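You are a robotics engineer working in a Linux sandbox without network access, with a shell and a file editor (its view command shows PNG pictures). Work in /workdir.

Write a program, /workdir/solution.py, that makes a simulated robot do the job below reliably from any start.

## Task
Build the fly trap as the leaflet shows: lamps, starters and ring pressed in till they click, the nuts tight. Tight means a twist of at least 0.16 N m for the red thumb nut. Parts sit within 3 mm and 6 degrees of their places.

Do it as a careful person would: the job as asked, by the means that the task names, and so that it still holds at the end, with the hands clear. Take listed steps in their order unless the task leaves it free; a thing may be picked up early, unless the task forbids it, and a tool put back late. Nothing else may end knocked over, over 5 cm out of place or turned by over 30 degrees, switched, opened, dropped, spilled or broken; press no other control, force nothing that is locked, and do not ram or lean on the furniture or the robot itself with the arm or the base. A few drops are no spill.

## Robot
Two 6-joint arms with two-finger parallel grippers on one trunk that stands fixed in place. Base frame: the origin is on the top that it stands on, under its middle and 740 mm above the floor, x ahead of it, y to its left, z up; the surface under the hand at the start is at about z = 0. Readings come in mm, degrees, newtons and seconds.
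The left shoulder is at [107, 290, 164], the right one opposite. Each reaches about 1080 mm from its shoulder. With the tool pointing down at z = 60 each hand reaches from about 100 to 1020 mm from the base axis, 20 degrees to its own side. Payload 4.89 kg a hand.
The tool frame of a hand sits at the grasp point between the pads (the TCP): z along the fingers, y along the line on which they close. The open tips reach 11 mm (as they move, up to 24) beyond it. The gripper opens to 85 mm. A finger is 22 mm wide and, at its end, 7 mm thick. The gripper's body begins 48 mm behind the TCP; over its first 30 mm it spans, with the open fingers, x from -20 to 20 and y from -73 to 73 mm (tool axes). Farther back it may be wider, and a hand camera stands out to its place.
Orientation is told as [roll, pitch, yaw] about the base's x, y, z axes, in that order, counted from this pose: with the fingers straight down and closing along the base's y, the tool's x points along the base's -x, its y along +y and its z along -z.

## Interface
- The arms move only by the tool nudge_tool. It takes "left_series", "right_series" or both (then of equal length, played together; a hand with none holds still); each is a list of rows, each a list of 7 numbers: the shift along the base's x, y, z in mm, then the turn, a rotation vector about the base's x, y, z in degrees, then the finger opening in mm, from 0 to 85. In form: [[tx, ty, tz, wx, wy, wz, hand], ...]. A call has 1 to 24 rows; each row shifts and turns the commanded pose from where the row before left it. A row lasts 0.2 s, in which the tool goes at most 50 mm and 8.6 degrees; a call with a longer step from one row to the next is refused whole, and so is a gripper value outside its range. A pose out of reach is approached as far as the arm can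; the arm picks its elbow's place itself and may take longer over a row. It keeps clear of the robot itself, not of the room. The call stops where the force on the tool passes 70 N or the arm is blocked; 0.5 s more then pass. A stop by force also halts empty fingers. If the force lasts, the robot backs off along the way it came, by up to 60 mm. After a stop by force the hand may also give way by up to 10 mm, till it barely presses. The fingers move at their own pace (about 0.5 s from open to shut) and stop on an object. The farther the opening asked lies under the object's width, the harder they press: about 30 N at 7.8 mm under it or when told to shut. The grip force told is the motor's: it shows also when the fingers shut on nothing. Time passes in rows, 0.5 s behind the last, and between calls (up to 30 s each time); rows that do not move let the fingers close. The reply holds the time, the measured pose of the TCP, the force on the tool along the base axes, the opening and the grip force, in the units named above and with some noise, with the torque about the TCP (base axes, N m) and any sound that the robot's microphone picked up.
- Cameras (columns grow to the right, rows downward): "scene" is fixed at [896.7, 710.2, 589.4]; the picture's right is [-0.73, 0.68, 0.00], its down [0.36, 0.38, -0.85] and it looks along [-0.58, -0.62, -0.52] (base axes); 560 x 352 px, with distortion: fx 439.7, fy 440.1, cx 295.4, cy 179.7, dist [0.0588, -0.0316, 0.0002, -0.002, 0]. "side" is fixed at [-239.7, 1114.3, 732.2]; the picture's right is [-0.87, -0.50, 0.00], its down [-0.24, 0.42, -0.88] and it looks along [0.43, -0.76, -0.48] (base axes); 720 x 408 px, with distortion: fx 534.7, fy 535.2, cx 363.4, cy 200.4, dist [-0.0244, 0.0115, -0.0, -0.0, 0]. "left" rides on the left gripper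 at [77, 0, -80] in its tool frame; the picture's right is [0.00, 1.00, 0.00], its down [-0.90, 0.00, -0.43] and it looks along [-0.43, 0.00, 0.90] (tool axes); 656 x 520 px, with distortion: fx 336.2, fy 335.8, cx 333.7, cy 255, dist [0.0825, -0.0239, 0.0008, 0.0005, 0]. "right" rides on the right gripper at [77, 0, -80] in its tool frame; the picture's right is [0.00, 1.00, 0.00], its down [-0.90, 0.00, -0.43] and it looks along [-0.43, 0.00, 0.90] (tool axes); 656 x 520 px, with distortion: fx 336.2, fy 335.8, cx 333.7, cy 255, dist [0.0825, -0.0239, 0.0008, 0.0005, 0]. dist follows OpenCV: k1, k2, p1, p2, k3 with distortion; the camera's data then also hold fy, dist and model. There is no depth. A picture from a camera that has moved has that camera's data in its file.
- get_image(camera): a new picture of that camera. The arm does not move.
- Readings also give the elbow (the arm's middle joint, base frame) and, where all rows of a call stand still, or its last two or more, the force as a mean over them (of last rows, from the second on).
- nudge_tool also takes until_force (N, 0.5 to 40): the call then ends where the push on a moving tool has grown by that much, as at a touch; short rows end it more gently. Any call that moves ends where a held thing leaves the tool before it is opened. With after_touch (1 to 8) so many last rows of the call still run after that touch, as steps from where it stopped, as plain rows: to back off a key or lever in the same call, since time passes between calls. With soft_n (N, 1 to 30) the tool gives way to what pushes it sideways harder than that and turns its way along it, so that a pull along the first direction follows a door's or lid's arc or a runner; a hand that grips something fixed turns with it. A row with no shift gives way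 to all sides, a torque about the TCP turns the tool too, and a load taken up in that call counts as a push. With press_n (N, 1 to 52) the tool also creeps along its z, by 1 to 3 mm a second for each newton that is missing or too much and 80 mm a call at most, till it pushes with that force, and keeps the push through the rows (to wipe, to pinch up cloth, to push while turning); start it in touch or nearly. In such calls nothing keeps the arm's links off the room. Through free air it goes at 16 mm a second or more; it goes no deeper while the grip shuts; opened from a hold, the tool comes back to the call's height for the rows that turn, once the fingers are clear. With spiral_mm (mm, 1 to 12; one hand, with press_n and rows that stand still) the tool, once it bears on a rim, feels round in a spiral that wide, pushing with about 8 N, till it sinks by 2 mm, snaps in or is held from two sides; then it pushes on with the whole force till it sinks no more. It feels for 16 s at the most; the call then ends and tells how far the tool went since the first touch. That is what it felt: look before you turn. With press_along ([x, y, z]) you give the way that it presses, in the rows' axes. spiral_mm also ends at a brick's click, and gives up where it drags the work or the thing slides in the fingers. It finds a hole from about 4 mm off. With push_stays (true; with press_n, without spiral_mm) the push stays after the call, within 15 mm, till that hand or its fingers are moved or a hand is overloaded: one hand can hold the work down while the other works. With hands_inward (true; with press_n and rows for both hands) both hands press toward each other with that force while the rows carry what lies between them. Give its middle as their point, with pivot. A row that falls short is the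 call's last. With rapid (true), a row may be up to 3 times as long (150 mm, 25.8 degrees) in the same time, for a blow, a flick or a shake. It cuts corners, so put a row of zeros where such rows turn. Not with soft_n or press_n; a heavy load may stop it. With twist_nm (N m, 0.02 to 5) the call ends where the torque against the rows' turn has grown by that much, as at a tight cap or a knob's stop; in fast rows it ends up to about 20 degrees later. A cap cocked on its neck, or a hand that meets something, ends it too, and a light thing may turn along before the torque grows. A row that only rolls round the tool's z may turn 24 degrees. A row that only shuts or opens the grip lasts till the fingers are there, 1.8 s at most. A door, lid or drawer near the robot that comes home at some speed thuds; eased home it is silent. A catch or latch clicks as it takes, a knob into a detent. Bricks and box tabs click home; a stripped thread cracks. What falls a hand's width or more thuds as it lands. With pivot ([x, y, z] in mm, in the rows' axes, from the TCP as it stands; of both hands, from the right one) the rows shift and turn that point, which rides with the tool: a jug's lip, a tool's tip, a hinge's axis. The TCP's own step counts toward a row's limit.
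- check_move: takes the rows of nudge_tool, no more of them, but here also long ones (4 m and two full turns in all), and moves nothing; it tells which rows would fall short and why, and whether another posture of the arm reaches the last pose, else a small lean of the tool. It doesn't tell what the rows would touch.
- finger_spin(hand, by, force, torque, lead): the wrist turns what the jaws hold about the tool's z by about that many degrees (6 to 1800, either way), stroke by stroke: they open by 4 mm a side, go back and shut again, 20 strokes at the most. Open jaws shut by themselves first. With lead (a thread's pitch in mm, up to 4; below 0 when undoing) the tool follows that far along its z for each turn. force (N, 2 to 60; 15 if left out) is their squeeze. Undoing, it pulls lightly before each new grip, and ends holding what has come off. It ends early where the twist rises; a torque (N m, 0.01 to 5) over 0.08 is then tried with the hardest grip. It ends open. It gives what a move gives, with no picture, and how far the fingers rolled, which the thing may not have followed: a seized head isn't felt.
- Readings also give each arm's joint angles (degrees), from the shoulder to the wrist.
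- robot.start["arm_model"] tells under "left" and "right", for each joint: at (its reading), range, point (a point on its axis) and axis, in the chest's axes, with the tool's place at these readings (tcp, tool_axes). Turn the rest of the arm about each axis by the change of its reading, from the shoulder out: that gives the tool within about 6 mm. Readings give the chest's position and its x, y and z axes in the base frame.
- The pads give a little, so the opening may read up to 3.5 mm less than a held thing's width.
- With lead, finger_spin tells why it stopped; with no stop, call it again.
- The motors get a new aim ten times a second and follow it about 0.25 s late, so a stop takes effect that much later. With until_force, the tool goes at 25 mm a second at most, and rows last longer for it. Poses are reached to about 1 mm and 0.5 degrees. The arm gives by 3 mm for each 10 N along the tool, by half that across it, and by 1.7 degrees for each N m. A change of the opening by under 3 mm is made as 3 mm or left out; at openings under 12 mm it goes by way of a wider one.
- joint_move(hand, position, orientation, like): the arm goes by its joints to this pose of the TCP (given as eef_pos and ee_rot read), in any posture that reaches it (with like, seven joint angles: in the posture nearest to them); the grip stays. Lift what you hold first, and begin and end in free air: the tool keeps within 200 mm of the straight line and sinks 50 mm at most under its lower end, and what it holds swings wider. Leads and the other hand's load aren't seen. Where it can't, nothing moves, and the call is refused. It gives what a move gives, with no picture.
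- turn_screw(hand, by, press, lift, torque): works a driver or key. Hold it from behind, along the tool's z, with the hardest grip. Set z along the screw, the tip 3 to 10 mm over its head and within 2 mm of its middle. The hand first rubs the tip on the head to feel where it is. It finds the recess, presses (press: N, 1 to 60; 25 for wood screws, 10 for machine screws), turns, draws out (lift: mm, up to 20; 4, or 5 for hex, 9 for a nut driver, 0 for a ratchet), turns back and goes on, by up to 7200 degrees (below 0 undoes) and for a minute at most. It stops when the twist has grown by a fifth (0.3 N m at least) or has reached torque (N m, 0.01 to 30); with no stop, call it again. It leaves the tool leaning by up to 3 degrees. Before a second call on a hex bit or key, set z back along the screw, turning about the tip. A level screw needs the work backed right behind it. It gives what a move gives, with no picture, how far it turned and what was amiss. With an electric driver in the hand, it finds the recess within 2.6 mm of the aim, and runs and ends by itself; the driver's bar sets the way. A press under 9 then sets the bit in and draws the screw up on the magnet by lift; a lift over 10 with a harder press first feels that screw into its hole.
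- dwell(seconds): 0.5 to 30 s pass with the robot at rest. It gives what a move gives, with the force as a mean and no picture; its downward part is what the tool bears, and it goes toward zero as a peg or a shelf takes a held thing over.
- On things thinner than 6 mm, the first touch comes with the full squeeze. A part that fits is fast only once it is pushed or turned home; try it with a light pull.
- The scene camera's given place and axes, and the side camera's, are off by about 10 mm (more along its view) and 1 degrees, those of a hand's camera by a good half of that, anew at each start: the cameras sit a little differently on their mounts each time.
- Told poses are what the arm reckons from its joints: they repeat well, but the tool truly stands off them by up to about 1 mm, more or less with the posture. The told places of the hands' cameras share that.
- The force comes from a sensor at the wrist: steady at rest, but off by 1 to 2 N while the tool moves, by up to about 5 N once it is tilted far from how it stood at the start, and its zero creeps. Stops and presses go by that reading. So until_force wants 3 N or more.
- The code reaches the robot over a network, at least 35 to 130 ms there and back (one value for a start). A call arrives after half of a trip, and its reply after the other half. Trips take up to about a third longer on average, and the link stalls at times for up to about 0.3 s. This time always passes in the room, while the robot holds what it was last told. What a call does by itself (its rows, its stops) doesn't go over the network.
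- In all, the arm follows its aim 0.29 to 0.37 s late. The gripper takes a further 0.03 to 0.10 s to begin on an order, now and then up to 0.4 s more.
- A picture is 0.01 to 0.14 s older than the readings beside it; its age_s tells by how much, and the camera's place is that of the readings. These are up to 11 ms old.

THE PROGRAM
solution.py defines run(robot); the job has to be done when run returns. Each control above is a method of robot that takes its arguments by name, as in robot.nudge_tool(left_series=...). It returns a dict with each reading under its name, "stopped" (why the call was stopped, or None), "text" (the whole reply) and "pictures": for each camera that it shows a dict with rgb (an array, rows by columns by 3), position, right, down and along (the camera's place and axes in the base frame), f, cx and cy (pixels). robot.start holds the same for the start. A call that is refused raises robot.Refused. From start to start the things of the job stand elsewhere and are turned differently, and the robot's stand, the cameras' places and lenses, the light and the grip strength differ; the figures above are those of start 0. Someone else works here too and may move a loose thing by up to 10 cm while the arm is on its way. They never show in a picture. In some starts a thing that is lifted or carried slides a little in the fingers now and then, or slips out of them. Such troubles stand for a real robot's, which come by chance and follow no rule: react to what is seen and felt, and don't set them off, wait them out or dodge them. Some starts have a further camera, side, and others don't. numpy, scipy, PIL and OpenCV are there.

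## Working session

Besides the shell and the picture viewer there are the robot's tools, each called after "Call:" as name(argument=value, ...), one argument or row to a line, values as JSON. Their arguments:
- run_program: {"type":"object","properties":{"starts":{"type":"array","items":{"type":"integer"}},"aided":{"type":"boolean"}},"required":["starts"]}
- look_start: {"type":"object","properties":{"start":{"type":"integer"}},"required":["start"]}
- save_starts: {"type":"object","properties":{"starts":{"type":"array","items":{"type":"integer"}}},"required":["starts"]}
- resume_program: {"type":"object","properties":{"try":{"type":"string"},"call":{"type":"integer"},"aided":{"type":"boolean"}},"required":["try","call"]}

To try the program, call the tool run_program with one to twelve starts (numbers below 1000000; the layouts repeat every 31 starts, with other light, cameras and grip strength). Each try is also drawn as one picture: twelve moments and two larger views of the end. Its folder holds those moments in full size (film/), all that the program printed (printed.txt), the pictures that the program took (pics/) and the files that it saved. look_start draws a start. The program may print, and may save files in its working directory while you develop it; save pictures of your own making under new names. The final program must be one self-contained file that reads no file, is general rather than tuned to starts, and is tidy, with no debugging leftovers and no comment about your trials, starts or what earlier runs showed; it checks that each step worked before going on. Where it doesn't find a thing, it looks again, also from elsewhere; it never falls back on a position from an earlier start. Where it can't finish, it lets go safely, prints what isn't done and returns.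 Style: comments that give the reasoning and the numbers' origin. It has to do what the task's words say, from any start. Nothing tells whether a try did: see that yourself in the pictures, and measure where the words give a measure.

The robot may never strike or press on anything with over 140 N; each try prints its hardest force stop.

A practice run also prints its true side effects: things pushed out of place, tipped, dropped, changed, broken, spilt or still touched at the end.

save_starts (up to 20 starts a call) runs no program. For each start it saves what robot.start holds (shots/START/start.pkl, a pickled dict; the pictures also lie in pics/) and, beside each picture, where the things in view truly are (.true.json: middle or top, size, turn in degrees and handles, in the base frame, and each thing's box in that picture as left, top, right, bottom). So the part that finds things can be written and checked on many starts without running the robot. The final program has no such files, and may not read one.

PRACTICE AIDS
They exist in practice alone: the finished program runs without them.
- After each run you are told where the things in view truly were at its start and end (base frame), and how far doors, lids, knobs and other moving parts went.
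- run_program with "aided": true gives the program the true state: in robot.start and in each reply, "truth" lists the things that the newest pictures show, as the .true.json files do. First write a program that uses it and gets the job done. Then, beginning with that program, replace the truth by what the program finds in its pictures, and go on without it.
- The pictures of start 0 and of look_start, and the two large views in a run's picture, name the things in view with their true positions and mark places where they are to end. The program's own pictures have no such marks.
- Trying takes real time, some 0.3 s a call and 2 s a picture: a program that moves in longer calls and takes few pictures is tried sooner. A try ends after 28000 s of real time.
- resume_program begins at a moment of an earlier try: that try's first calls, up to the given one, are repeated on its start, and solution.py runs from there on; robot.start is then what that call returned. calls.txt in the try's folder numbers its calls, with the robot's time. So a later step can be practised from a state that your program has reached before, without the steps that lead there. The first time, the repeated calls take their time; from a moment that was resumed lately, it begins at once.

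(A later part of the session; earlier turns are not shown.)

```bash
cd /workdir && ls && wc -l src/*.py && ls runs && cat runs/009_start0/log.txt | head -100
```

```text
dev
pics
runs
shots
solution.py
src
start0
tmp
  136 src/a_geometry.py
  286 src/b_edges.py
  130 src/c_shapes.py
  115 src/d_body.py
  146 src/e_arms.py
  173 src/f_paths.py
  157 src/g_finding.py
  138 src/h_survey.py
   78 src/i_holds.py
  153 src/j_picking.py
   76 src/k_watching.py
 1588 total
002_start0
003_start0
004_start0
005_start0
006_start0
006_start31
006_start62
006_start93
007_start0
007_start1
007_start10
007_start11
007_start2
007_start3
007_start4
007_start5
007_start6
007_start7
007_start8
007_start9
008_start11
008_start13
008_start2
008_start5
008_start7
008_start8
009_start0
[52 72s c12] STATE survey 52
[52 72s c12] base [375.12   0.16  85.11] 0.0
[52 72s c12] roof [ 438.6  -332.26   10.96] -6.8
[52 72s c12] easel [ 646.44 -272.49  130.13] -0.1
[52 72s c12] panel board [466.04 280.58  11.17] -0.1
[52 72s c12] card [447.98 280.63  58.64] -0.1
[52 72s c12] narrow grille [412.07 341.68  59.07] -0.1
[52 72s c12] narrow grille [411.88 219.68  59.12] -0.1
[52 72s c12] wide grille [483.97 280.57  59.19] -0.1
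[52 72s c12] wide grille [519.97 280.52  59.24] -0.1
[52 72s c12] post board [335.42 253.67   8.64] -6.1
[52 72s c12] post [335.7  255.63  72.14] -6.1
[52 72s c12] post [339.52 291.42  72.15] -6.1
[52 72s c12] post [343.34 327.22  72.17] -6.1
[52 72s c12] post [347.16 363.02  72.18] -6.1
[52 72s c12] tray [ 183.51 -117.32   10.1 ] -20.1
[52 72s c12] lamp [381.71 474.24   8.31] 28.1
[52 72s c12] lamp [606.69 285.41   8.28] -261.9
[52 72s c12] starter [240.58 363.55  10.51] 87.3
[52 72s c12] starter [535.64  24.38  10.48] -196.5
[52 72s c12] nut [ 246.35 -311.16    7.48] -1.3
[52 72s c12] nut [ 130.81 -311.68    7.47] -87.4
[52 72s c12] nut [ 229.2  -443.18    7.5 ] -2.9
[52 72s c12] nut [ 186.1  -244.24    7.49] 85.0
[52 72s c12] block [146.99 276.49  10.  ] -192.3
[52 72s c12] ring [100.27 231.05   7.4 ] -51.1
[55 85s c12] front 55
[58 88s c12] front 58
[63 101s c13]     fit_resting < look_again [63] [0.98] 218 [-0.48 -0.02  0.36 -0.01 -0.02  0.02] +- [0.09 0.05 0.13 0.14 0.14 0.08]
[73 113s c13] picked left 14.0 [-0.4 -0.2  0.1] [ 0.03 -0.04 -0.01]
[75 121s c13] watched True
[79 124s c13]     fit_trap < sight [77] [0.] 0 [0. 0. 0. 0. 0. 0.] +- [4.  4.  1.  0.2 0.2 1. ]
[79 124s c13]     fit_trap < sight [79] [0.82] 557 [-0.52 -0.72  0.52  0.03 -0.01 -0.01] +- [0.13 0.26 0.12 0.06 0.07 0.08]
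[79 124s c13]     fit_held < line_up [77, 79] [0.94 0.83] 389 [ 0.09  0.09 -0.15 -0.24  0.13 -0.04] +- [0.06 0.06 0.12 0.14 0.12 0.06]
[84 129s c13] [-119.96   -0.12    8.21   -0.34    0.07   -0.1 ]
[84 129s c13] STATE tray_hover 84
```

```bash
cd /workdir && cat src/a_geometry.py src/b_edges.py
```

```text
import itertools
import math

import cv2
import numpy as np
from scipy.ndimage import maximum_filter
from scipy.optimize import least_squares
from scipy.spatial.transform import Rotation

# ----------------------------------------------------------------------------
# Poses (4 x 4 matrices, mm and degrees) and boxes
# ----------------------------------------------------------------------------
X, Y, Z = np.eye(3)
inv = np.linalg.inv
norm = np.linalg.norm


def frame(position=(0, 0, 0), axes=None):
    pose = np.eye(4)
    pose[:3, 3] = position
    if axes is not None:
        pose[:3, :3] = axes
    return pose


def shift(x=0.0, y=0.0, z=0.0):
    return frame((x, y, z))


def turn(x=0.0, y=0.0, z=0.0):
    """Pose turned by this rotation vector."""
    return frame(axes=cv2.Rodrigues(np.radians([x, y, z], dtype=float))[0])


def displaced(values):
    """Pose from three shifts and a rotation vector."""
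    return shift(*values[:3]) @ turn(*values[3:6])


def apply(pose, points):
    return np.asarray(points, float) @ pose[:3, :3].T + pose[:3, 3]


def unit(vectors):
    return vectors / np.maximum(norm(vectors, axis=-1, keepdims=True), 1e-9)


def rotation_between(start, end):
    """Rotation vector, in the outer frame, that turns one pose into another."""
    return Rotation.from_matrix(end[:3, :3] @ start[:3, :3].T).as_rotvec(degrees=True)


def heading(vector):
    return math.degrees(math.atan2(vector[1], vector[0]))


def angle_between(a, b):
    return math.degrees(math.acos(np.clip(unit(a) @ unit(b), -1, 1)))


def wrap(angle, period=360.0):
    return (angle + period / 2) % period - period / 2


CORNERS = np.array(list(itertools.product((-1, 1), repeat=3)), float)


class Boxes:
    """Oriented boxes, for both collision and line-of-sight tests."""

    def __init__(self, middles=(), halves=(), axes=None):
        self.middles = np.reshape(middles, (-1, 3)).astype(float)
        self.halves = np.reshape(halves, (-1, 3)).astype(float)
        self.axes = np.tile(np.eye(3), (len(self), 1, 1)) if axes is None else axes

    @staticmethod
    def spanning(*spans):
        """From (x0, x1, y0, y1, z0, z1) rows."""
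        spans = np.reshape(spans, (-1, 3, 2)).astype(float)
        return Boxes(spans.mean(2), abs(spans[..., 1] - spans[..., 0]) / 2)

    def __len__(self):
        return len(self.middles)

    def __add__(self, other):
        return Boxes(np.vstack([self.middles, other.middles]), np.vstack([self.halves, other.halves]),
                     np.vstack([self.axes, other.axes]))

    def __getitem__(self, which):
        return Boxes(self.middles[which], self.halves[which], self.axes[which].reshape(-1, 3, 3))

    def at(self, pose):
        return Boxes(apply(pose, self.middles), self.halves, pose[:3, :3] @ self.axes)

    def grown(self, margin):
        return Boxes(self.middles, np.maximum(self.halves + margin, 0.05), self.axes)

    def corners(self):
        local = CORNERS[None] * self.halves[:, None]
        return (local @ self.axes.transpose(0, 2, 1) + self.middles[:, None]).reshape(-1, 3)

    def local(self, points):
        return (points[None] - self.middles[:, None]) @ self.axes

    def hide(self, eye, points, beyond=1.0):
        """[box, point]: the box cuts the line of sight (slab test), up to `beyond` times its length."""
        start = self.local(eye[None])
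        way = self.local(points) - start
        way = np.where(abs(way) < 1e-9, 1e-9, way)
        one, two = (-self.halves[:, None] - start) / way, (self.halves[:, None] - start) / way
        enter, leave = np.minimum(one, two).max(2), np.maximum(one, two).min(2)
        return (enter < leave) & (enter < beyond) & (leave > 0)

    def gap_to_balls(self, balls):
        """Least distance to balls given as (x, y, z, radius) rows."""
        if not len(self) or not len(balls):
            return math.inf
        outside = abs(self.local(balls[:, :3])) - self.halves[:, None]
        return (norm(np.maximum(outside, 0), axis=2) + np.minimum(outside.max(2), 0) - balls[:, 3]).min()

    def gap(self, other, care=40.0):
        """Least gap to other boxes along the 15 separating axes; at most `care`."""
        if not len(self) or not len(other):
            return care
        i, j = np.nonzero(norm(np.maximum(abs(other.local(self.middles)) - other.halves[:, None], 0), axis=2).T
                          < norm(self.halves, axis=1)[:, None] + care)
        if not len(i):
            return care
        a, b = self.axes[i].transpose(0, 2, 1), other.axes[j].transpose(0, 2, 1)
        crossed = np.cross(a[:, :, None], b[:, None]).reshape(-1, 9, 3)
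        crossed = np.where(norm(crossed, axis=2, keepdims=True) > 1e-3, unit(crossed), a[:, :1])
        tried = np.concatenate([a, b, crossed], axis=1)
        apart = abs(tried @ (self.middles[i] - other.middles[j])[..., None])
        apart -= abs(tried @ self.axes[i]) @ self.halves[i][..., None]
        apart -= abs(tried @ other.axes[j]) @ other.halves[j][..., None]
        return min(care, apart.max(1).min())
# ----------------------------------------------------------------------------
# Shapes and their edges in a picture
# ----------------------------------------------------------------------------
# A tint weighs R, G, B (the table reads 1, 1, 1) so that the inside of an edge scores higher than the
# outside. A fourth entry of 1 accepts an edge of either sense, where the background can be anything.
DARK = (-0.33, -0.34, -0.33, 0)
BRIGHT = (0.33, 0.34, 0.33, 0)
GREY = (0.33, 0.34, 0.33, 1)
GREEN = (-1.0, 1.3, -0.3, 0)
RED = (0.7, -0.7, 0.0, 0)
ORANGE = (0.7, -0.2, -0.5, 0)
YELLOW = (-0.3, 0.8, -0.5, 0)
BLUE = (-0.8, -0.2, 1.0, 0)


def along_polygon(corners, step):
    """Points about `step` apart on a closed polygon, with the way that it runs there."""
    ways = np.roll(corners, -1, 0) - corners
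    lengths = norm(ways, axis=1)
    ends = np.cumsum(lengths)
    count = max(8, int(ends[-1] / step))
    at = (np.arange(count) + 0.5) * ends[-1] / count
    side = np.searchsorted(ends, at)
    tangents = unit(ways[side])
    return corners[side] + tangents * (at - ends[side] + lengths[side])[:, None], tangents


class Hull:
    """The outline of a convex piece. `own` lists the shape's boxes that the piece itself fills."""

    def __init__(self, points, tint, own=()):
        self.points, self.tint, self.own = np.asarray(points, float), tint, own

    def edges(self, eye, step):
        middle = self.points.mean(0)
        ahead = unit(middle - eye)
        right = unit(np.cross(ahead, np.eye(3)[abs(ahead).argmin()]))
        seen = (self.points - eye) @ np.array([right, np.cross(ahead, right), ahead]).T
        if seen[:, 2].min() < 5:
            return np.zeros((3, 0, 3))
        rim = cv2.convexHull((seen[:, :2] / seen[:, 2:] * 1000).astype(np.float32), returnPoints=False).ravel()
        points, tangents = along_polygon(self.points[rim], step)
        # Stretches that run almost along the line of sight shrink to a dot in the picture.
        normals = np.cross(tangents, unit(points - eye))
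        keep = norm(normals, axis=1) > 0.35
        normals = unit(normals) * np.sign(((points - middle) * normals).sum(1))[:, None]
        return points[keep], tangents[keep], normals[keep]


class Tube:
    """Both outlines of a round bar or ring, given points on its middle line."""

    def __init__(self, line, radius, tint, own=()):
        self.line, self.radius, self.tint, self.own = np.asarray(line, float), radius, tint, own

    def edges(self, eye, step):
        tangents = unit(np.gradient(self.line, axis=0))
        normals = np.cross(tangents, unit(self.line - eye))
        keep = norm(normals, axis=1) > 0.2
        keep[np.arange(len(keep)) % max(1, round(step / norm(self.line[1] - self.line[0]))) > 0] = False
        line, tangents, normals = self.line[keep], tangents[keep], unit(normals[keep])
        normals = np.vstack([normals, -normals])
        return np.vstack([line, line]) + normals * self.radius, np.vstack([tangents, tangents]), normals


class Mark:
    """A closed, flat outline on a face: a hole's rim or a print. It runs anticlockwise as seen from outside."""

    def __init__(self, corners, tint, own=()):
        self.corners, self.tint, self.own = np.asarray(corners, float), tint, own
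        self.facing = unit(np.cross(self.corners, np.roll(self.corners, -1, 0)).sum(0))

    def edges(self, eye, step):
        points, tangents = along_polygon(self.corners, step)
        keep = unit(eye - points) @ self.facing > 0.2
        return points[keep], tangents[keep], np.cross(tangents, self.facing)[keep]


def circle(radius, z, x=0.0, y=0.0, count=24):
    angles = np.arange(count) * 2 * math.pi / count
    return np.c_[x + radius * np.cos(angles), y + radius * np.sin(angles), np.full(count, z)]


def rectangle(half_x, half_y, z, x=0.0, y=0.0, radius=0.0):
    arcs = circle(radius, z, count=12)[[[0, 1, 2, 3], [3, 4, 5, 6], [6, 7, 8, 9], [9, 10, 11, 0]]]
    signs = np.array([[1, 1, 0], [-1, 1, 0], [-1, -1, 0], [1, -1, 0]])
    points = arcs + (signs * [half_x - radius, half_y - radius, 0] + [x, y, 0])[:, None]
    return points.reshape(-1, 3) if radius else points[:, 0]


def block(half_x, half_y, z0, z1, radius=0.0, x=0.0, y=0.0):
    """Corner points of a box whose edges are rounded by `radius`."""
    levels = [(z0, 1.0), (z0 + 0.3 * radius, 0.3), (z0 + radius, 0.0),
              (z1 - radius, 0.0), (z1 - 0.3 * radius, 0.3), (z1, 1.0)] if radius else [(z0, 0), (z1, 0)]
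    return np.vstack([rectangle(half_x - k * radius, half_y - k * radius, z, x, y, radius * (1 - k))
                      for z, k in levels])


def lathe(*profile, x=0.0, y=0.0):
    """Points of a round body from (radius, z) pairs."""
    return np.vstack([circle(radius, z, x, y) for radius, z in profile])


def upright(z0, z1, x=0.0, y=0.0):
    return np.linspace((x, y, z0), (x, y, z1), int(z1 - z0) + 1)


class Shape:
    """What a thing looks like (pieces) and the room that it takes (boxes)."""

    def __init__(self, pieces, boxes):
        self.pieces, self.boxes = pieces, boxes

    def edges(self, eye, step):
        """Points, tangents, outward normals and tints of the edges that the shape itself leaves in view."""
        found = []
        for piece in self.pieces:
            points, tangents, normals = piece.edges(eye, step)
            others = self.boxes[[k for k in range(len(self.boxes)) if k not in piece.own]]
            # An outline that has more of the shape right behind it doesn't show the tint's contrast.
            behind = 1.0 if isinstance(piece, Mark) else 9.0
            keep = ~others.hide(eye, points + 0.7 * normals, behind).any(0)
            found.append(np.c_[points, tangents, normals, np.tile(piece.tint, (len(points), 1))][keep])
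        found = np.vstack(found)
        return found[:, :3], found[:, 3:6], found[:, 6:9], found[:, 9:]


class Shot:
    """A hand camera's picture, with colours scaled so that the grey table reads about 1, 1, 1."""

    def __init__(self, picture, eye, tool, opening):
        self.eye, self.tool, self.opening = eye, tool, opening
        self.lens = np.array([[picture["f"], 0, picture["cx"]],
                              [0, picture.get("fy", picture["f"]), picture["cy"]], [0, 0, 1.0]])
        self.distortion = np.array(picture.get("dist", np.zeros(5)), float)
        rgb = picture["rgb"].astype(np.float32)
        some = rgb[::4, ::4].reshape(-1, 3)
        greyish = some[(some.min(1) > 0.62 * some.max(1)) & (some.min(1) > 40)]
        white = np.median(greyish, 0) if len(greyish) > 200 else np.full(3, 90.0)
        self.rgb = cv2.GaussianBlur(rgb / white.astype(np.float32), (0, 0), 0.6)
        self.height, self.width = rgb.shape[:2]

    def pixels(self, seen):
        """Pixels of points given in the camera's frame (OpenCV's lens model)."""
        depth = np.maximum(seen[..., 2], 1e-3)
        # Beyond a slope of 1.5 a point is far outside the picture, where the polynomial folds back.
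        x, y = np.clip(seen[..., 0] / depth, -1.5, 1.5), np.clip(seen[..., 1] / depth, -1.5, 1.5)
        k1, k2, p1, p2, k3 = self.distortion
        r2 = np.minimum(x * x + y * y, 2.0)
        radial = 1 + r2 * (k1 + r2 * (k2 + r2 * k3))
        u = x * radial + 2 * p1 * x * y + p2 * (r2 + 2 * x * x)
        v = y * radial + p1 * (r2 + 2 * y * y) + 2 * p2 * x * y
        return np.stack([u * self.lens[0, 0] + self.lens[0, 2], v * self.lens[1, 1] + self.lens[1, 2]], -1)

    def project(self, points):
        return self.pixels(apply(inv(self.eye), points))

    def rays(self, pixels):
        flat = cv2.undistortPoints(np.reshape(pixels, (-1, 1, 2)).astype(float), self.lens, self.distortion)
        return np.c_[flat.reshape(-1, 2), np.ones(len(flat))] @ self.eye[:3, :3].T

    def on_level(self, pixels, z):
        rays = self.rays(pixels)
        return self.eye[:3, 3] + rays * (z - self.eye[2, 3]) / np.minimum(rays[:, 2:], -1e-3)

    def inside(self, pixels, border):
        return ((pixels > border) & (pixels < np.array([self.width, self.height]) - 1 - border)).all(-1)

    def colours(self, pixels):
        pixels = pixels.astype(np.float32)
        return cv2.remap(self.rgb, pixels[..., 0], pixels[..., 1], cv2.INTER_CUBIC, borderMode=cv2.BORDER_REPLICATE)


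class Trace:
    """A shape's edge points in one shot, each with the edge strength found along its normal."""
    STEP = 0.5    # px between samples along a normal

    def __init__(self, shot, shape, place, blinds, values, reach):
        self.shot, self.place = shot, place
        seen_from = place(values)
        eye = inv(seen_from)[:3, 3]
        spacing = 3.0 * max(norm(shape.boxes.middles.mean(0) - eye), 80.0) / shot.lens[0, 0]
        points, tangents, normals, tints = shape.edges(eye, spacing)
        seen = apply(seen_from, points)
        pixels = shot.pixels(seen)
        keep = shot.inside(pixels, 4) & (seen[:, 2] > 20) & ~blinds.hide(np.zeros(3), seen).any(0)
        self.points, self.start, tints = points[keep], pixels[keep], tints[keep]
        along = unit(self.pixels(values, tangents[keep] * 0.1) - self.start)
        outward = self.pixels(values, normals[keep] * 0.1) - self.start
        self.normals = unit(outward - along * (outward * along).sum(1, keepdims=True))
        self.offsets = np.arange(-reach, reach + 0.01, self.STEP)
        self.strength = np.zeros((len(self.points), len(self.offsets)))
        if len(self.points):
            wider = np.arange(-reach - 1, reach + 1.01, self.STEP)
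            spots = self.start[:, None] + self.normals[:, None] * wider[:, None]
            colours = sum(shot.colours(spots + k * along[:, None]) for k in (-1, 0, 1)) / 3
            # In the shade the same edge has less contrast, so it counts up to twice.
            level = (colours * tints[:, None, :3]).sum(2) / np.clip(colours.max(2).max(1, keepdims=True), 0.5, 1)
            fall = level[:, :-4] + level[:, 1:-3] - level[:, 3:-1] - level[:, 4:]
            self.strength = np.where(tints[:, 3:] > 0, abs(fall), fall) / 2

    def pixels(self, values, offsets=0.0):
        return self.shot.pixels(apply(self.place(values), self.points + offsets))

    def moved(self, values):
        """How far each point has moved along its normal since the trace was taken."""
        return ((self.pixels(values) - self.start) * self.normals).sum(1)

    def edges(self, spread):
        """Offset of the likeliest edge for each point, to a fraction of a pixel, and a weight of 0 to 1."""
        s = self.strength
        peaks = np.zeros(s.shape, bool)
        peaks[:, 1:-1] = (s[:, 1:-1] >= s[:, :-2]) & (s[:, 1:-1] > s[:, 2:])
        merit = np.where(peaks, clearness(s) * np.exp(-0.5 * (self.offsets / spread) ** 2), 0)
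        best, rows = np.clip(merit.argmax(1), 1, s.shape[1] - 2), np.arange(len(s))
        before, top, after = s[rows, best - 1], s[rows, best], s[rows, best + 1]
        fraction = np.clip(0.5 * (before - after) / np.minimum(before - 2 * top + after, -1e-6), -0.5, 0.5)
        return self.offsets[best] + fraction * self.STEP, np.where(merit.max(1) > 0, clearness(top), 0)


def clearness(strength):
    """0 for grain (under 0.03 of the table's brightness), rising toward 1 for a plain edge."""
    above = np.maximum(strength - 0.03, 0)
    return above / (above + 0.08)


class Fit:
    """Moves shapes until their edges lie on those in the pictures.

    A job is (shot, shape, place, blinds): place(values) is the shape's pose in the camera's frame, and blinds
    are the boxes, in that frame, that may hide it. `sigma` says how far each value may stray from 0.
    `sweep` maps a few values to (range, step) for a first exhaustive search, which steps over false edges.
    """
    EDGE_NOISE = 1.0    # px; neighbouring points share their errors, so this is well above one point's scatter

    def __init__(self, jobs, sigma, sweep=None, start=None):
        self.jobs, self.sigma = jobs, np.array(sigma, float)
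        self.values = np.zeros(len(sigma)) if start is None else np.array(start, float)
        self.count, self.share, self.shares, self.doubt = 0, 0.0, [0.0] * len(jobs), self.sigma
        if sweep:
            self.search(sweep)
        for reach in (4.0, 3.0, 2.0, 2.0):
            self.refine(reach)

    def trace(self, reach):
        return [Trace(*job, self.values, reach) for job in self.jobs]

    def slopes(self, traces):
        here = np.concatenate([t.moved(self.values) for t in traces])
        nudged = [np.concatenate([t.moved(self.values + step) for t in traces])
                  for step in 0.01 * np.eye(len(self.values))]
        return here, (np.array(nudged) - here).T / 0.01

    def search(self, sweep):
        slopes = self.slopes(self.trace(1.0))[1][:, list(sweep)]
        if not len(slopes):
            return
        widest = norm(slopes * [span for span, _ in sweep.values()], axis=1)
        reach = float(min(40, math.ceil(np.percentile(widest, 90)) + 2))
        merit = clearness(np.vstack([t.strength for t in self.trace(reach)])).astype(np.float32)
        merit = cv2.GaussianBlur(merit, (7, 1), 1.2)
        grid = np.array(list(itertools.product(*[np.linspace(-span, span, 2 * round(span / step) + 1)
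                                                 for span, step in sweep.values()])))
        some = np.arange(0, len(merit), 1 + len(merit) // 300)
        columns = np.rint((grid @ slopes[some].T + reach) / Trace.STEP).astype(int)
        scores = merit[some, np.clip(columns, 0, merit.shape[1] - 1)].mean(1)
        scores -= 0.01 * ((grid / [span for span, _ in sweep.values()]) ** 2).sum(1)
        self.values[list(sweep)] += grid[scores.argmax()]

    def refine(self, reach):
        traces = self.trace(reach)
        found = [t.edges(reach / 1.5) for t in traces]
        targets, weights = (np.concatenate(column) for column in zip(*found))
        self.count = len(targets)
        if self.count < 5:
            return
        for _ in range(3):
            here, slopes = self.slopes(traces)
            trust = weights / (1 + ((targets - here) / (reach / 4)) ** 2) ** 2 / self.EDGE_NOISE ** 2
            stiffness = slopes.T @ (slopes * trust[:, None]) + np.diag(self.sigma ** -2.0)
            self.values += np.linalg.solve(stiffness, slopes.T @ (trust * (targets - here))
                                           - self.values / self.sigma ** 2)
        matched = [(abs(at - t.moved(self.values)) < 1.0) & (weight > 0.25) for t, (at, weight) in zip(traces, found)]
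        self.shares = [m.mean() if len(m) else 0.0 for m in matched]
        self.share = np.concatenate(matched).mean()
        self.doubt = np.sqrt(np.diag(inv(stiffness)))
```

```bash
cd /workdir && cat src/c_shapes.py src/d_body.py
```

```text
# ----------------------------------------------------------------------------
# The kit. All sizes were measured on it with the calibrated hand cameras.
# Each part's frame has z up as it stands in the trap, and the origin under its middle.
# The base's x points from the tray's opening to the card, its y along the long side.
# ----------------------------------------------------------------------------
DECK = 45.0
ROD_TOP = 170.0
RODS = [(x, y) for x in (53.0, -53.0) for y in (93.0, -93.0)]
SOCKET_X, LAMP_Y, STARTER_Y, SLOT_X = -8.0, 26.8, 66.0, 27.9
WOOD = (0.6, 0.0, -0.6, 0)


def base_shape():
    marks = [rectangle(8.8, 3.0, DECK, -34.0, (k - 3.5) * 11.73, 2.9) for k in range(8)]    # vents
    marks += [rectangle(7.05, 8.95, DECK, SOCKET_X, y) for y in (LAMP_Y, -LAMP_Y)]
    marks += [circle(11.5, DECK, SOCKET_X, y) for y in (STARTER_Y, -STARTER_Y)]
    marks += [rectangle(10.4, 10.4, DECK, x, y) for x, y in RODS]
    marks += [rectangle(1.5, 65.7, DECK, SLOT_X)]
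    pieces = [Mark(mark, DARK, [0]) for mark in marks] + [Hull(block(70, 110, 27, DECK, 2), BRIGHT, [0])]
    pieces += [Hull(lathe((3, ROD_TOP - 14), (3, ROD_TOP), x=x, y=y), GREY, range(5)) for x, y in RODS]
    rods = [(x - 3, x + 3, y - 3, y + 3, DECK, ROD_TOP) for x, y in RODS]
    return Shape(pieces, Boxes.spanning((-70, 70, -110, 110, 0, DECK), *rods))


def tray_shape():
    box = np.vstack([rectangle(39.2, 43.8, 0.3, radius=4), rectangle(40, 45.1, 17, radius=4)])
    return Shape([Hull(box, ORANGE, [0]), Hull(block(12.8, 6.7, 0.5, 19.7, 1.5, x=-52.8), ORANGE, [1])],
                 Boxes.spanning((-40, 40, -45, 45, 0, 17), (-66, -40, -7, 7, 0, 20)))


def lamp_shape():
    tubes = [Hull(lathe((6, 27.3), (6, 96), (4.2, 100.5), (2.1, 102), y=y), BLUE, [2]) for y in (7.4, -7.4)]
    return Shape([Hull(block(6.7, 8.6, 0, 9.5, 0.7), GREY, [0]), Hull(block(9.2, 18, 9.5, 27.3, 2.5), GREY, [1])]
                 + tubes, Boxes.spanning((-6.5, 6.5, -8.5, 8.5, 0, 9.5), (-9.5, 9.5, -18, 18, 9.5, 27.3),
                                         (-6, 6, -13.4, 13.4, 27.3, 102)))


def starter_shape():
    return Shape([Hull(lathe((9, 0), (10.55, 1.5), (10.55, 34.5), (9, 36)), GREEN, [0])],
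                 Boxes.spanning((-10.5, 10.5, -10.5, 10.5, 0, 36)))


def ring_shape():
    angles = np.radians(np.arange(-50, 231, 4))
    line = np.c_[np.zeros(len(angles)), 13.9 * np.cos(angles), 33 + 13.9 * np.sin(angles)]
    return Shape([Hull(lathe((3.7, 0), (5, 2.5), (5, 13.8)), DARK, [0]),
                  Hull(lathe((8.8, 13.8), (8.8, 18.2)), DARK, [1]), Tube(line, 3.3, DARK, [2])],
                 Boxes.spanning((-5, 5, -5, 5, 0, 13.8), (-8, 8, -8, 8, 13.8, 18.2), (-3.3, 3.3, -16, 16, 19.5, 50)))


def nut_shape():
    bore = (-1.0, 0.0, 0.0, 0)
    return Shape([Hull(lathe((11.6, 0.4), (11.6, 14.3)), RED, [0]), Mark(circle(3.1, 14.5), bore, [0]),
                  Mark(circle(3.1, 0)[::-1], bore, [0])], Boxes.spanning((-11, 11, -11, 11, 0, 15)))


def post_shape():
    side = np.array([[10, -9.5, 0], [10, -2.65, 0], [6, -2.65, 0], [6, 2.65, 0], [10, 2.65, 0], [10, 9.5, 0]])
    section = np.vstack([apply(turn(z=90 * k), side) for k in range(4)])
    ends = [Mark(section + 112 * Z, GREY, [0]), Mark(circle(3.4, 112), DARK, [0]),
            Mark(section[::-1], GREY, [0]), Mark(circle(3.4, 0)[::-1], DARK, [0])]
    return Shape(ends + [Hull(block(9.9, 9.9, 0, 112), GREY, [0])], Boxes.spanning((-10, 10, -10, 10, 0, 112)))


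def panel_shape(thickness, width, height, tint):
    return Shape([Hull(block(thickness / 2, width / 2, 0, height), tint, [0])],
                 Boxes.spanning((-thickness / 2, thickness / 2, -width / 2, width / 2, 0, height)))


def roof_shape():
    pieces = [Hull(block(71.8, 111.8, 0, 4), GREY, [0]), Mark(circle(5.4, 23), DARK, [0, 1])]
    pieces += [Mark(circle(3.5, 4, x, y), DARK, [0]) for x, y in RODS]
    return Shape(pieces, Boxes.spanning((-72, 72, -112, 112, 0, 4), (-22, 22, -60, 60, 4, 23)))


def board_shape(half_x, half_y, height):
    return Shape([Hull(block(half_x, half_y, 0, height, 2), WOOD, [0])],
                 Boxes.spanning((-half_x, half_x, -half_y, half_y, 0, height)))


def easel_shape():
    """The leaflet, 425 x 297 mm, leans back by 30 degrees; its stand fills the room behind.
    Only its lowest 40 mm are looked for, since the rest smears on a map of the table."""
    lean = shift(-11, 0, 5) @ turn(y=30)
    face = Boxes.spanning((-1, 8, -213, 213, -5, 40), (-1, 60, -213, 213, 40, 298)).at(lean)
    return Shape([Hull(apply(lean, block(0.5, 212.5, 0, 40)), BRIGHT, [0, 2])],
                 face + Boxes.spanning((55, 190, -213, 213, 0, 110)))


SHAPES = {
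    "base": base_shape(), "tray": tray_shape(), "lamp": lamp_shape(), "starter": starter_shape(),
    "card": panel_shape(3, 130, 105, YELLOW), "post": post_shape(),
    "wide grille": panel_shape(4, 172, 106, DARK), "narrow grille": panel_shape(4, 92, 106, DARK),
    "roof": roof_shape(), "nut": nut_shape(), "ring": ring_shape(),
    "panel board": board_shape(67.5, 117.6, 22), "post board": board_shape(24.5, 124.4, 17),
    "block": board_shape(19.5, 19.5, 20), "easel": easel_shape(),
}
# The two racks: a board, and where the parts stand in it.
RACKS = {
    "panel rack": [("panel board", shift()), ("card", shift(-18, 0, 6)), ("narrow grille", shift(-54, 61, 6)),
                   ("narrow grille", shift(-54, -61, 6)), ("wide grille", shift(18, 0, 6)),
                   ("wide grille", shift(54, 0, 6))],
    "post rack": [("post board", shift())] + [("post", shift(0, y, 16)) for y in (2, 38, 74, 110)],
}


def rack_shape(kind, tell_tales):
    """A full rack. The board looks the same turned half round; the tell-tale marks on its load don't."""
    board = SHAPES[RACKS[kind][0][0]]
    return Shape(board.pieces + tell_tales, sum((SHAPES[part].boxes.at(pose) for part, pose in RACKS[kind]), Boxes()))


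SHAPES["panel rack"] = rack_shape("panel rack", [Hull(block(1.5, 65, 60, 111, x=-18), YELLOW, range(6))])
SHAPES["post rack"] = rack_shape("post rack", [Mark(rectangle(8, 9, 16, y=y), DARK, [0]) for y in (-35, -95)]
                                 + [Mark(circle(3.4, 128, y=y), DARK, range(5)) for y in (2, 38, 74, 110)])


class Thing:
    """A part or a piece of furniture. `on_base` is its pose in the base's frame once it is built in."""

    def __init__(self, kind, pose):
        self.kind, self.shape, self.pose = kind, SHAPES[kind], pose
        self.on_base = None

    def boxes(self):
        return self.shape.boxes.at(self.pose)

    def middle(self):
        corners = self.shape.boxes.corners()
        return apply(self.pose, (corners.min(0) + corners.max(0)) / 2)
# ----------------------------------------------------------------------------
# The robot's body. Link lengths and joint ranges come from robot.start["arm_model"],
# the gripper's outline from pictures of one hand taken by the other.
# ----------------------------------------------------------------------------
DOWN = np.diag([-1.0, 1.0, -1.0, 1.0])                      # the tool at roll, pitch, yaw 0
MOUNT = shift(77, 0, -80) @ turn(y=-25.5) @ turn(z=90)      # a hand camera's nominal pose in the tool frame
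UPPER_ARM, FOREARM, SIDE_STEP, WRIST_LINK, WRIST_TO_TCP = 425.0, 392.0, 134.0, 100.0, 242.0
# A few degrees inside the true ranges; the fifth joint also stays 25 degrees from its singular ends.
JOINT_LOW = np.array([-165, -90, 10, -60, 25, -170.0])
JOINT_HIGH = np.array([165, 108, 160, 268, 155, 170.0])
# The camera mast between the arms leans back by 13 degrees, and may bear a head.
MAST = (Boxes.spanning((-105, 48, -48, 48, 0, 125), (-200, -40, -70, 70, 760, 900))
        + Boxes.spanning((-22, 22, -22, 22, 0, 760)).at(shift(-5, 0, 110) @ turn(y=-13)))
TABLE_NEAR, TABLE_FAR, TABLE_WIDTH = -50.0, 750.0, 1300.0


def tip_reach(opening):
    """How far the fingertips stand beyond the TCP: they swing on 57.5 mm links, from 11 mm open to 24 mm shut."""
    return math.sqrt(57.5 ** 2 - (opening / 2 - 5.65) ** 2) - 33.1


def finger_boxes(opening):
    tip, inner = tip_reach(opening), opening / 2
    return Boxes.spanning(*[(-11, 11, s * inner, s * (inner + 13.5), tip - 38, tip) for s in (1, -1)])


def hand_boxes(opening):
    """The gripper behind its fingers: linkage, palm, body, and (last) the camera and the box opposite it."""
    tip, inner = tip_reach(opening), opening / 2
    linkage = [(-19, 19, s * inner, s * (inner + wide), tip - back, tip - front)
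               for s in (1, -1) for wide, front, back in ((29, 38, 55), (42, 55, 72))]
    return Boxes.spanning(*linkage, (-20, 20, -73, 73, -100, -48), (-38, 38, -38, 38, -165, -95),
                          (-62, -20, -19, 19, -120, -74), (30, 106, -19, 19, -130, -74))


def pads_shape(opening):
    """The two finger pads as the hand's own camera sees them; their front corners are cut off by 3 mm."""
    tip, inner = tip_reach(opening), opening / 2
    side = [(11, tip - 37.5), (11, tip - 3.5), (10, tip - 1), (7.5, tip)]
    pads = [Hull([(a * x, s * y, z) for x, z in side for a in (1, -1) for y in (inner, inner + 7)], GREY, [k])
            for k, s in enumerate((1, -1))]
    spans = [(-11, 11, s * inner, s * (inner + 7), tip - 38, tip) for s in (1, -1)]
    spans += [(-10, 10, s * (inner + 7), s * (inner + 14), tip - 38, tip - 3) for s in (1, -1)]
    return Shape(pads, Boxes.spanning(*spans) + hand_boxes(opening)[:4])


def balls_along(start, end, radius):
    count = 2 + int(norm(end - start) / (0.7 * radius))
    return np.c_[np.linspace(start, end, count), np.full(count, radius)]


class Posture:
    """An arm at given joint angles. `sign` is 1 for the left arm and -1 for its mirror image on the right."""

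    def __init__(self, sign, joints):
        self.sign, self.joints = sign, np.array(joints, float)
        pan, shoulder, elbow, wrist, bend, roll = self.joints
        swing = turn(z=-sign * pan)
        ahead, inward = swing[:3, 0], -sign * swing[:3, 1]
        pitched = swing @ turn(y=shoulder + elbow - wrist)
        self.tool = pitched @ turn(x=sign * (bend - 90)) @ turn(z=sign * roll) @ DOWN

        def leaning(angle):
            return math.sin(math.radians(angle)) * ahead + math.cos(math.radians(angle)) * Z

        root = np.array([60.0, 420.0 * sign, 164.0])
        knee = root + UPPER_ARM * leaning(shoulder)
        end = knee + FOREARM * leaning(shoulder + elbow)
        link, point = pitched[:3, 0], self.tool[:3, 2]
        centre = end + SIDE_STEP * inward + WRIST_LINK * link
        self.tool[:3, 3] = centre + WRIST_TO_TCP * point
        # Column, shoulder and upper arm; elbow and forearm; the three wrist housings.
        self.links = [(root - 150 * Z, root + 10 * Z, 66), (root, root + 145 * inward, 62),
                      (root + 138 * inward, knee + 138 * inward, 52),
                      (knee + 145 * inward, knee + 10 * inward, 60), (knee + 7 * inward, end + 7 * inward, 42),
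                      (end - 10 * inward, end + SIDE_STEP * inward, 43),
                      (end + SIDE_STEP * inward - 20 * link, centre, 43), (centre - 20 * point, centre + 90 * point, 43)]

    @staticmethod
    def reaching(sign, tool):
        """The elbow-up posture with the tool at this pose, or None."""
        wrist = tool[:3, 3] - WRIST_TO_TCP * tool[:3, 2] - [60.0, 420.0 * sign, 164.0]
        radius = math.hypot(wrist[0], wrist[1])
        if radius < SIDE_STEP + 25:
            return None
        swing = heading(wrist) + sign * math.degrees(math.asin(SIDE_STEP / radius))
        rest = turn(z=-swing) @ tool @ DOWN
        pitch = math.atan2(rest[0, 2], rest[2, 2])
        bend = -math.degrees(math.asin(np.clip(rest[1, 2], -1, 1)))
        roll = math.degrees(math.atan2(rest[1, 0], rest[1, 1]))
        out = math.sqrt(radius ** 2 - SIDE_STEP ** 2) - WRIST_LINK * math.cos(pitch)
        up = wrist[2] + WRIST_LINK * math.sin(pitch)
        cosine = (out ** 2 + up ** 2 - UPPER_ARM ** 2 - FOREARM ** 2) / (2 * UPPER_ARM * FOREARM)
        if abs(cosine) >= 1:
            return None
        elbow = math.acos(cosine)
        shoulder = math.atan2(out, up) - math.atan2(FOREARM * math.sin(elbow), UPPER_ARM + FOREARM * cosine)
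        joints = np.array([wrap(-sign * swing), *np.degrees([shoulder, elbow, shoulder + elbow - pitch]),
                           90 + sign * bend, sign * roll])
        return Posture(sign, joints) if ((joints > JOINT_LOW) & (joints < JOINT_HIGH)).all() else None

    def balls(self, first=0, last=8):
        return np.vstack([balls_along(*link) for link in self.links[first:last]])

    def boxes(self):
        """The links as boxes, to tell what they hide from a camera."""
        starts, ends, radii = (np.array(column, float) for column in zip(*self.links))
        along = unit(ends - starts)
        across = unit(np.cross(along, [0.48, 0.6, 0.64]))
        return Boxes((starts + ends) / 2, np.c_[radii, radii, norm(ends - starts, axis=1) / 2 + radii],
                     np.stack([across, np.cross(along, across), along], axis=2))


def ball_gap(one, two):
    return (norm(one[:, None, :3] - two[None, :, :3], axis=2) - one[:, None, 3] - two[None, :, 3]).min()
```

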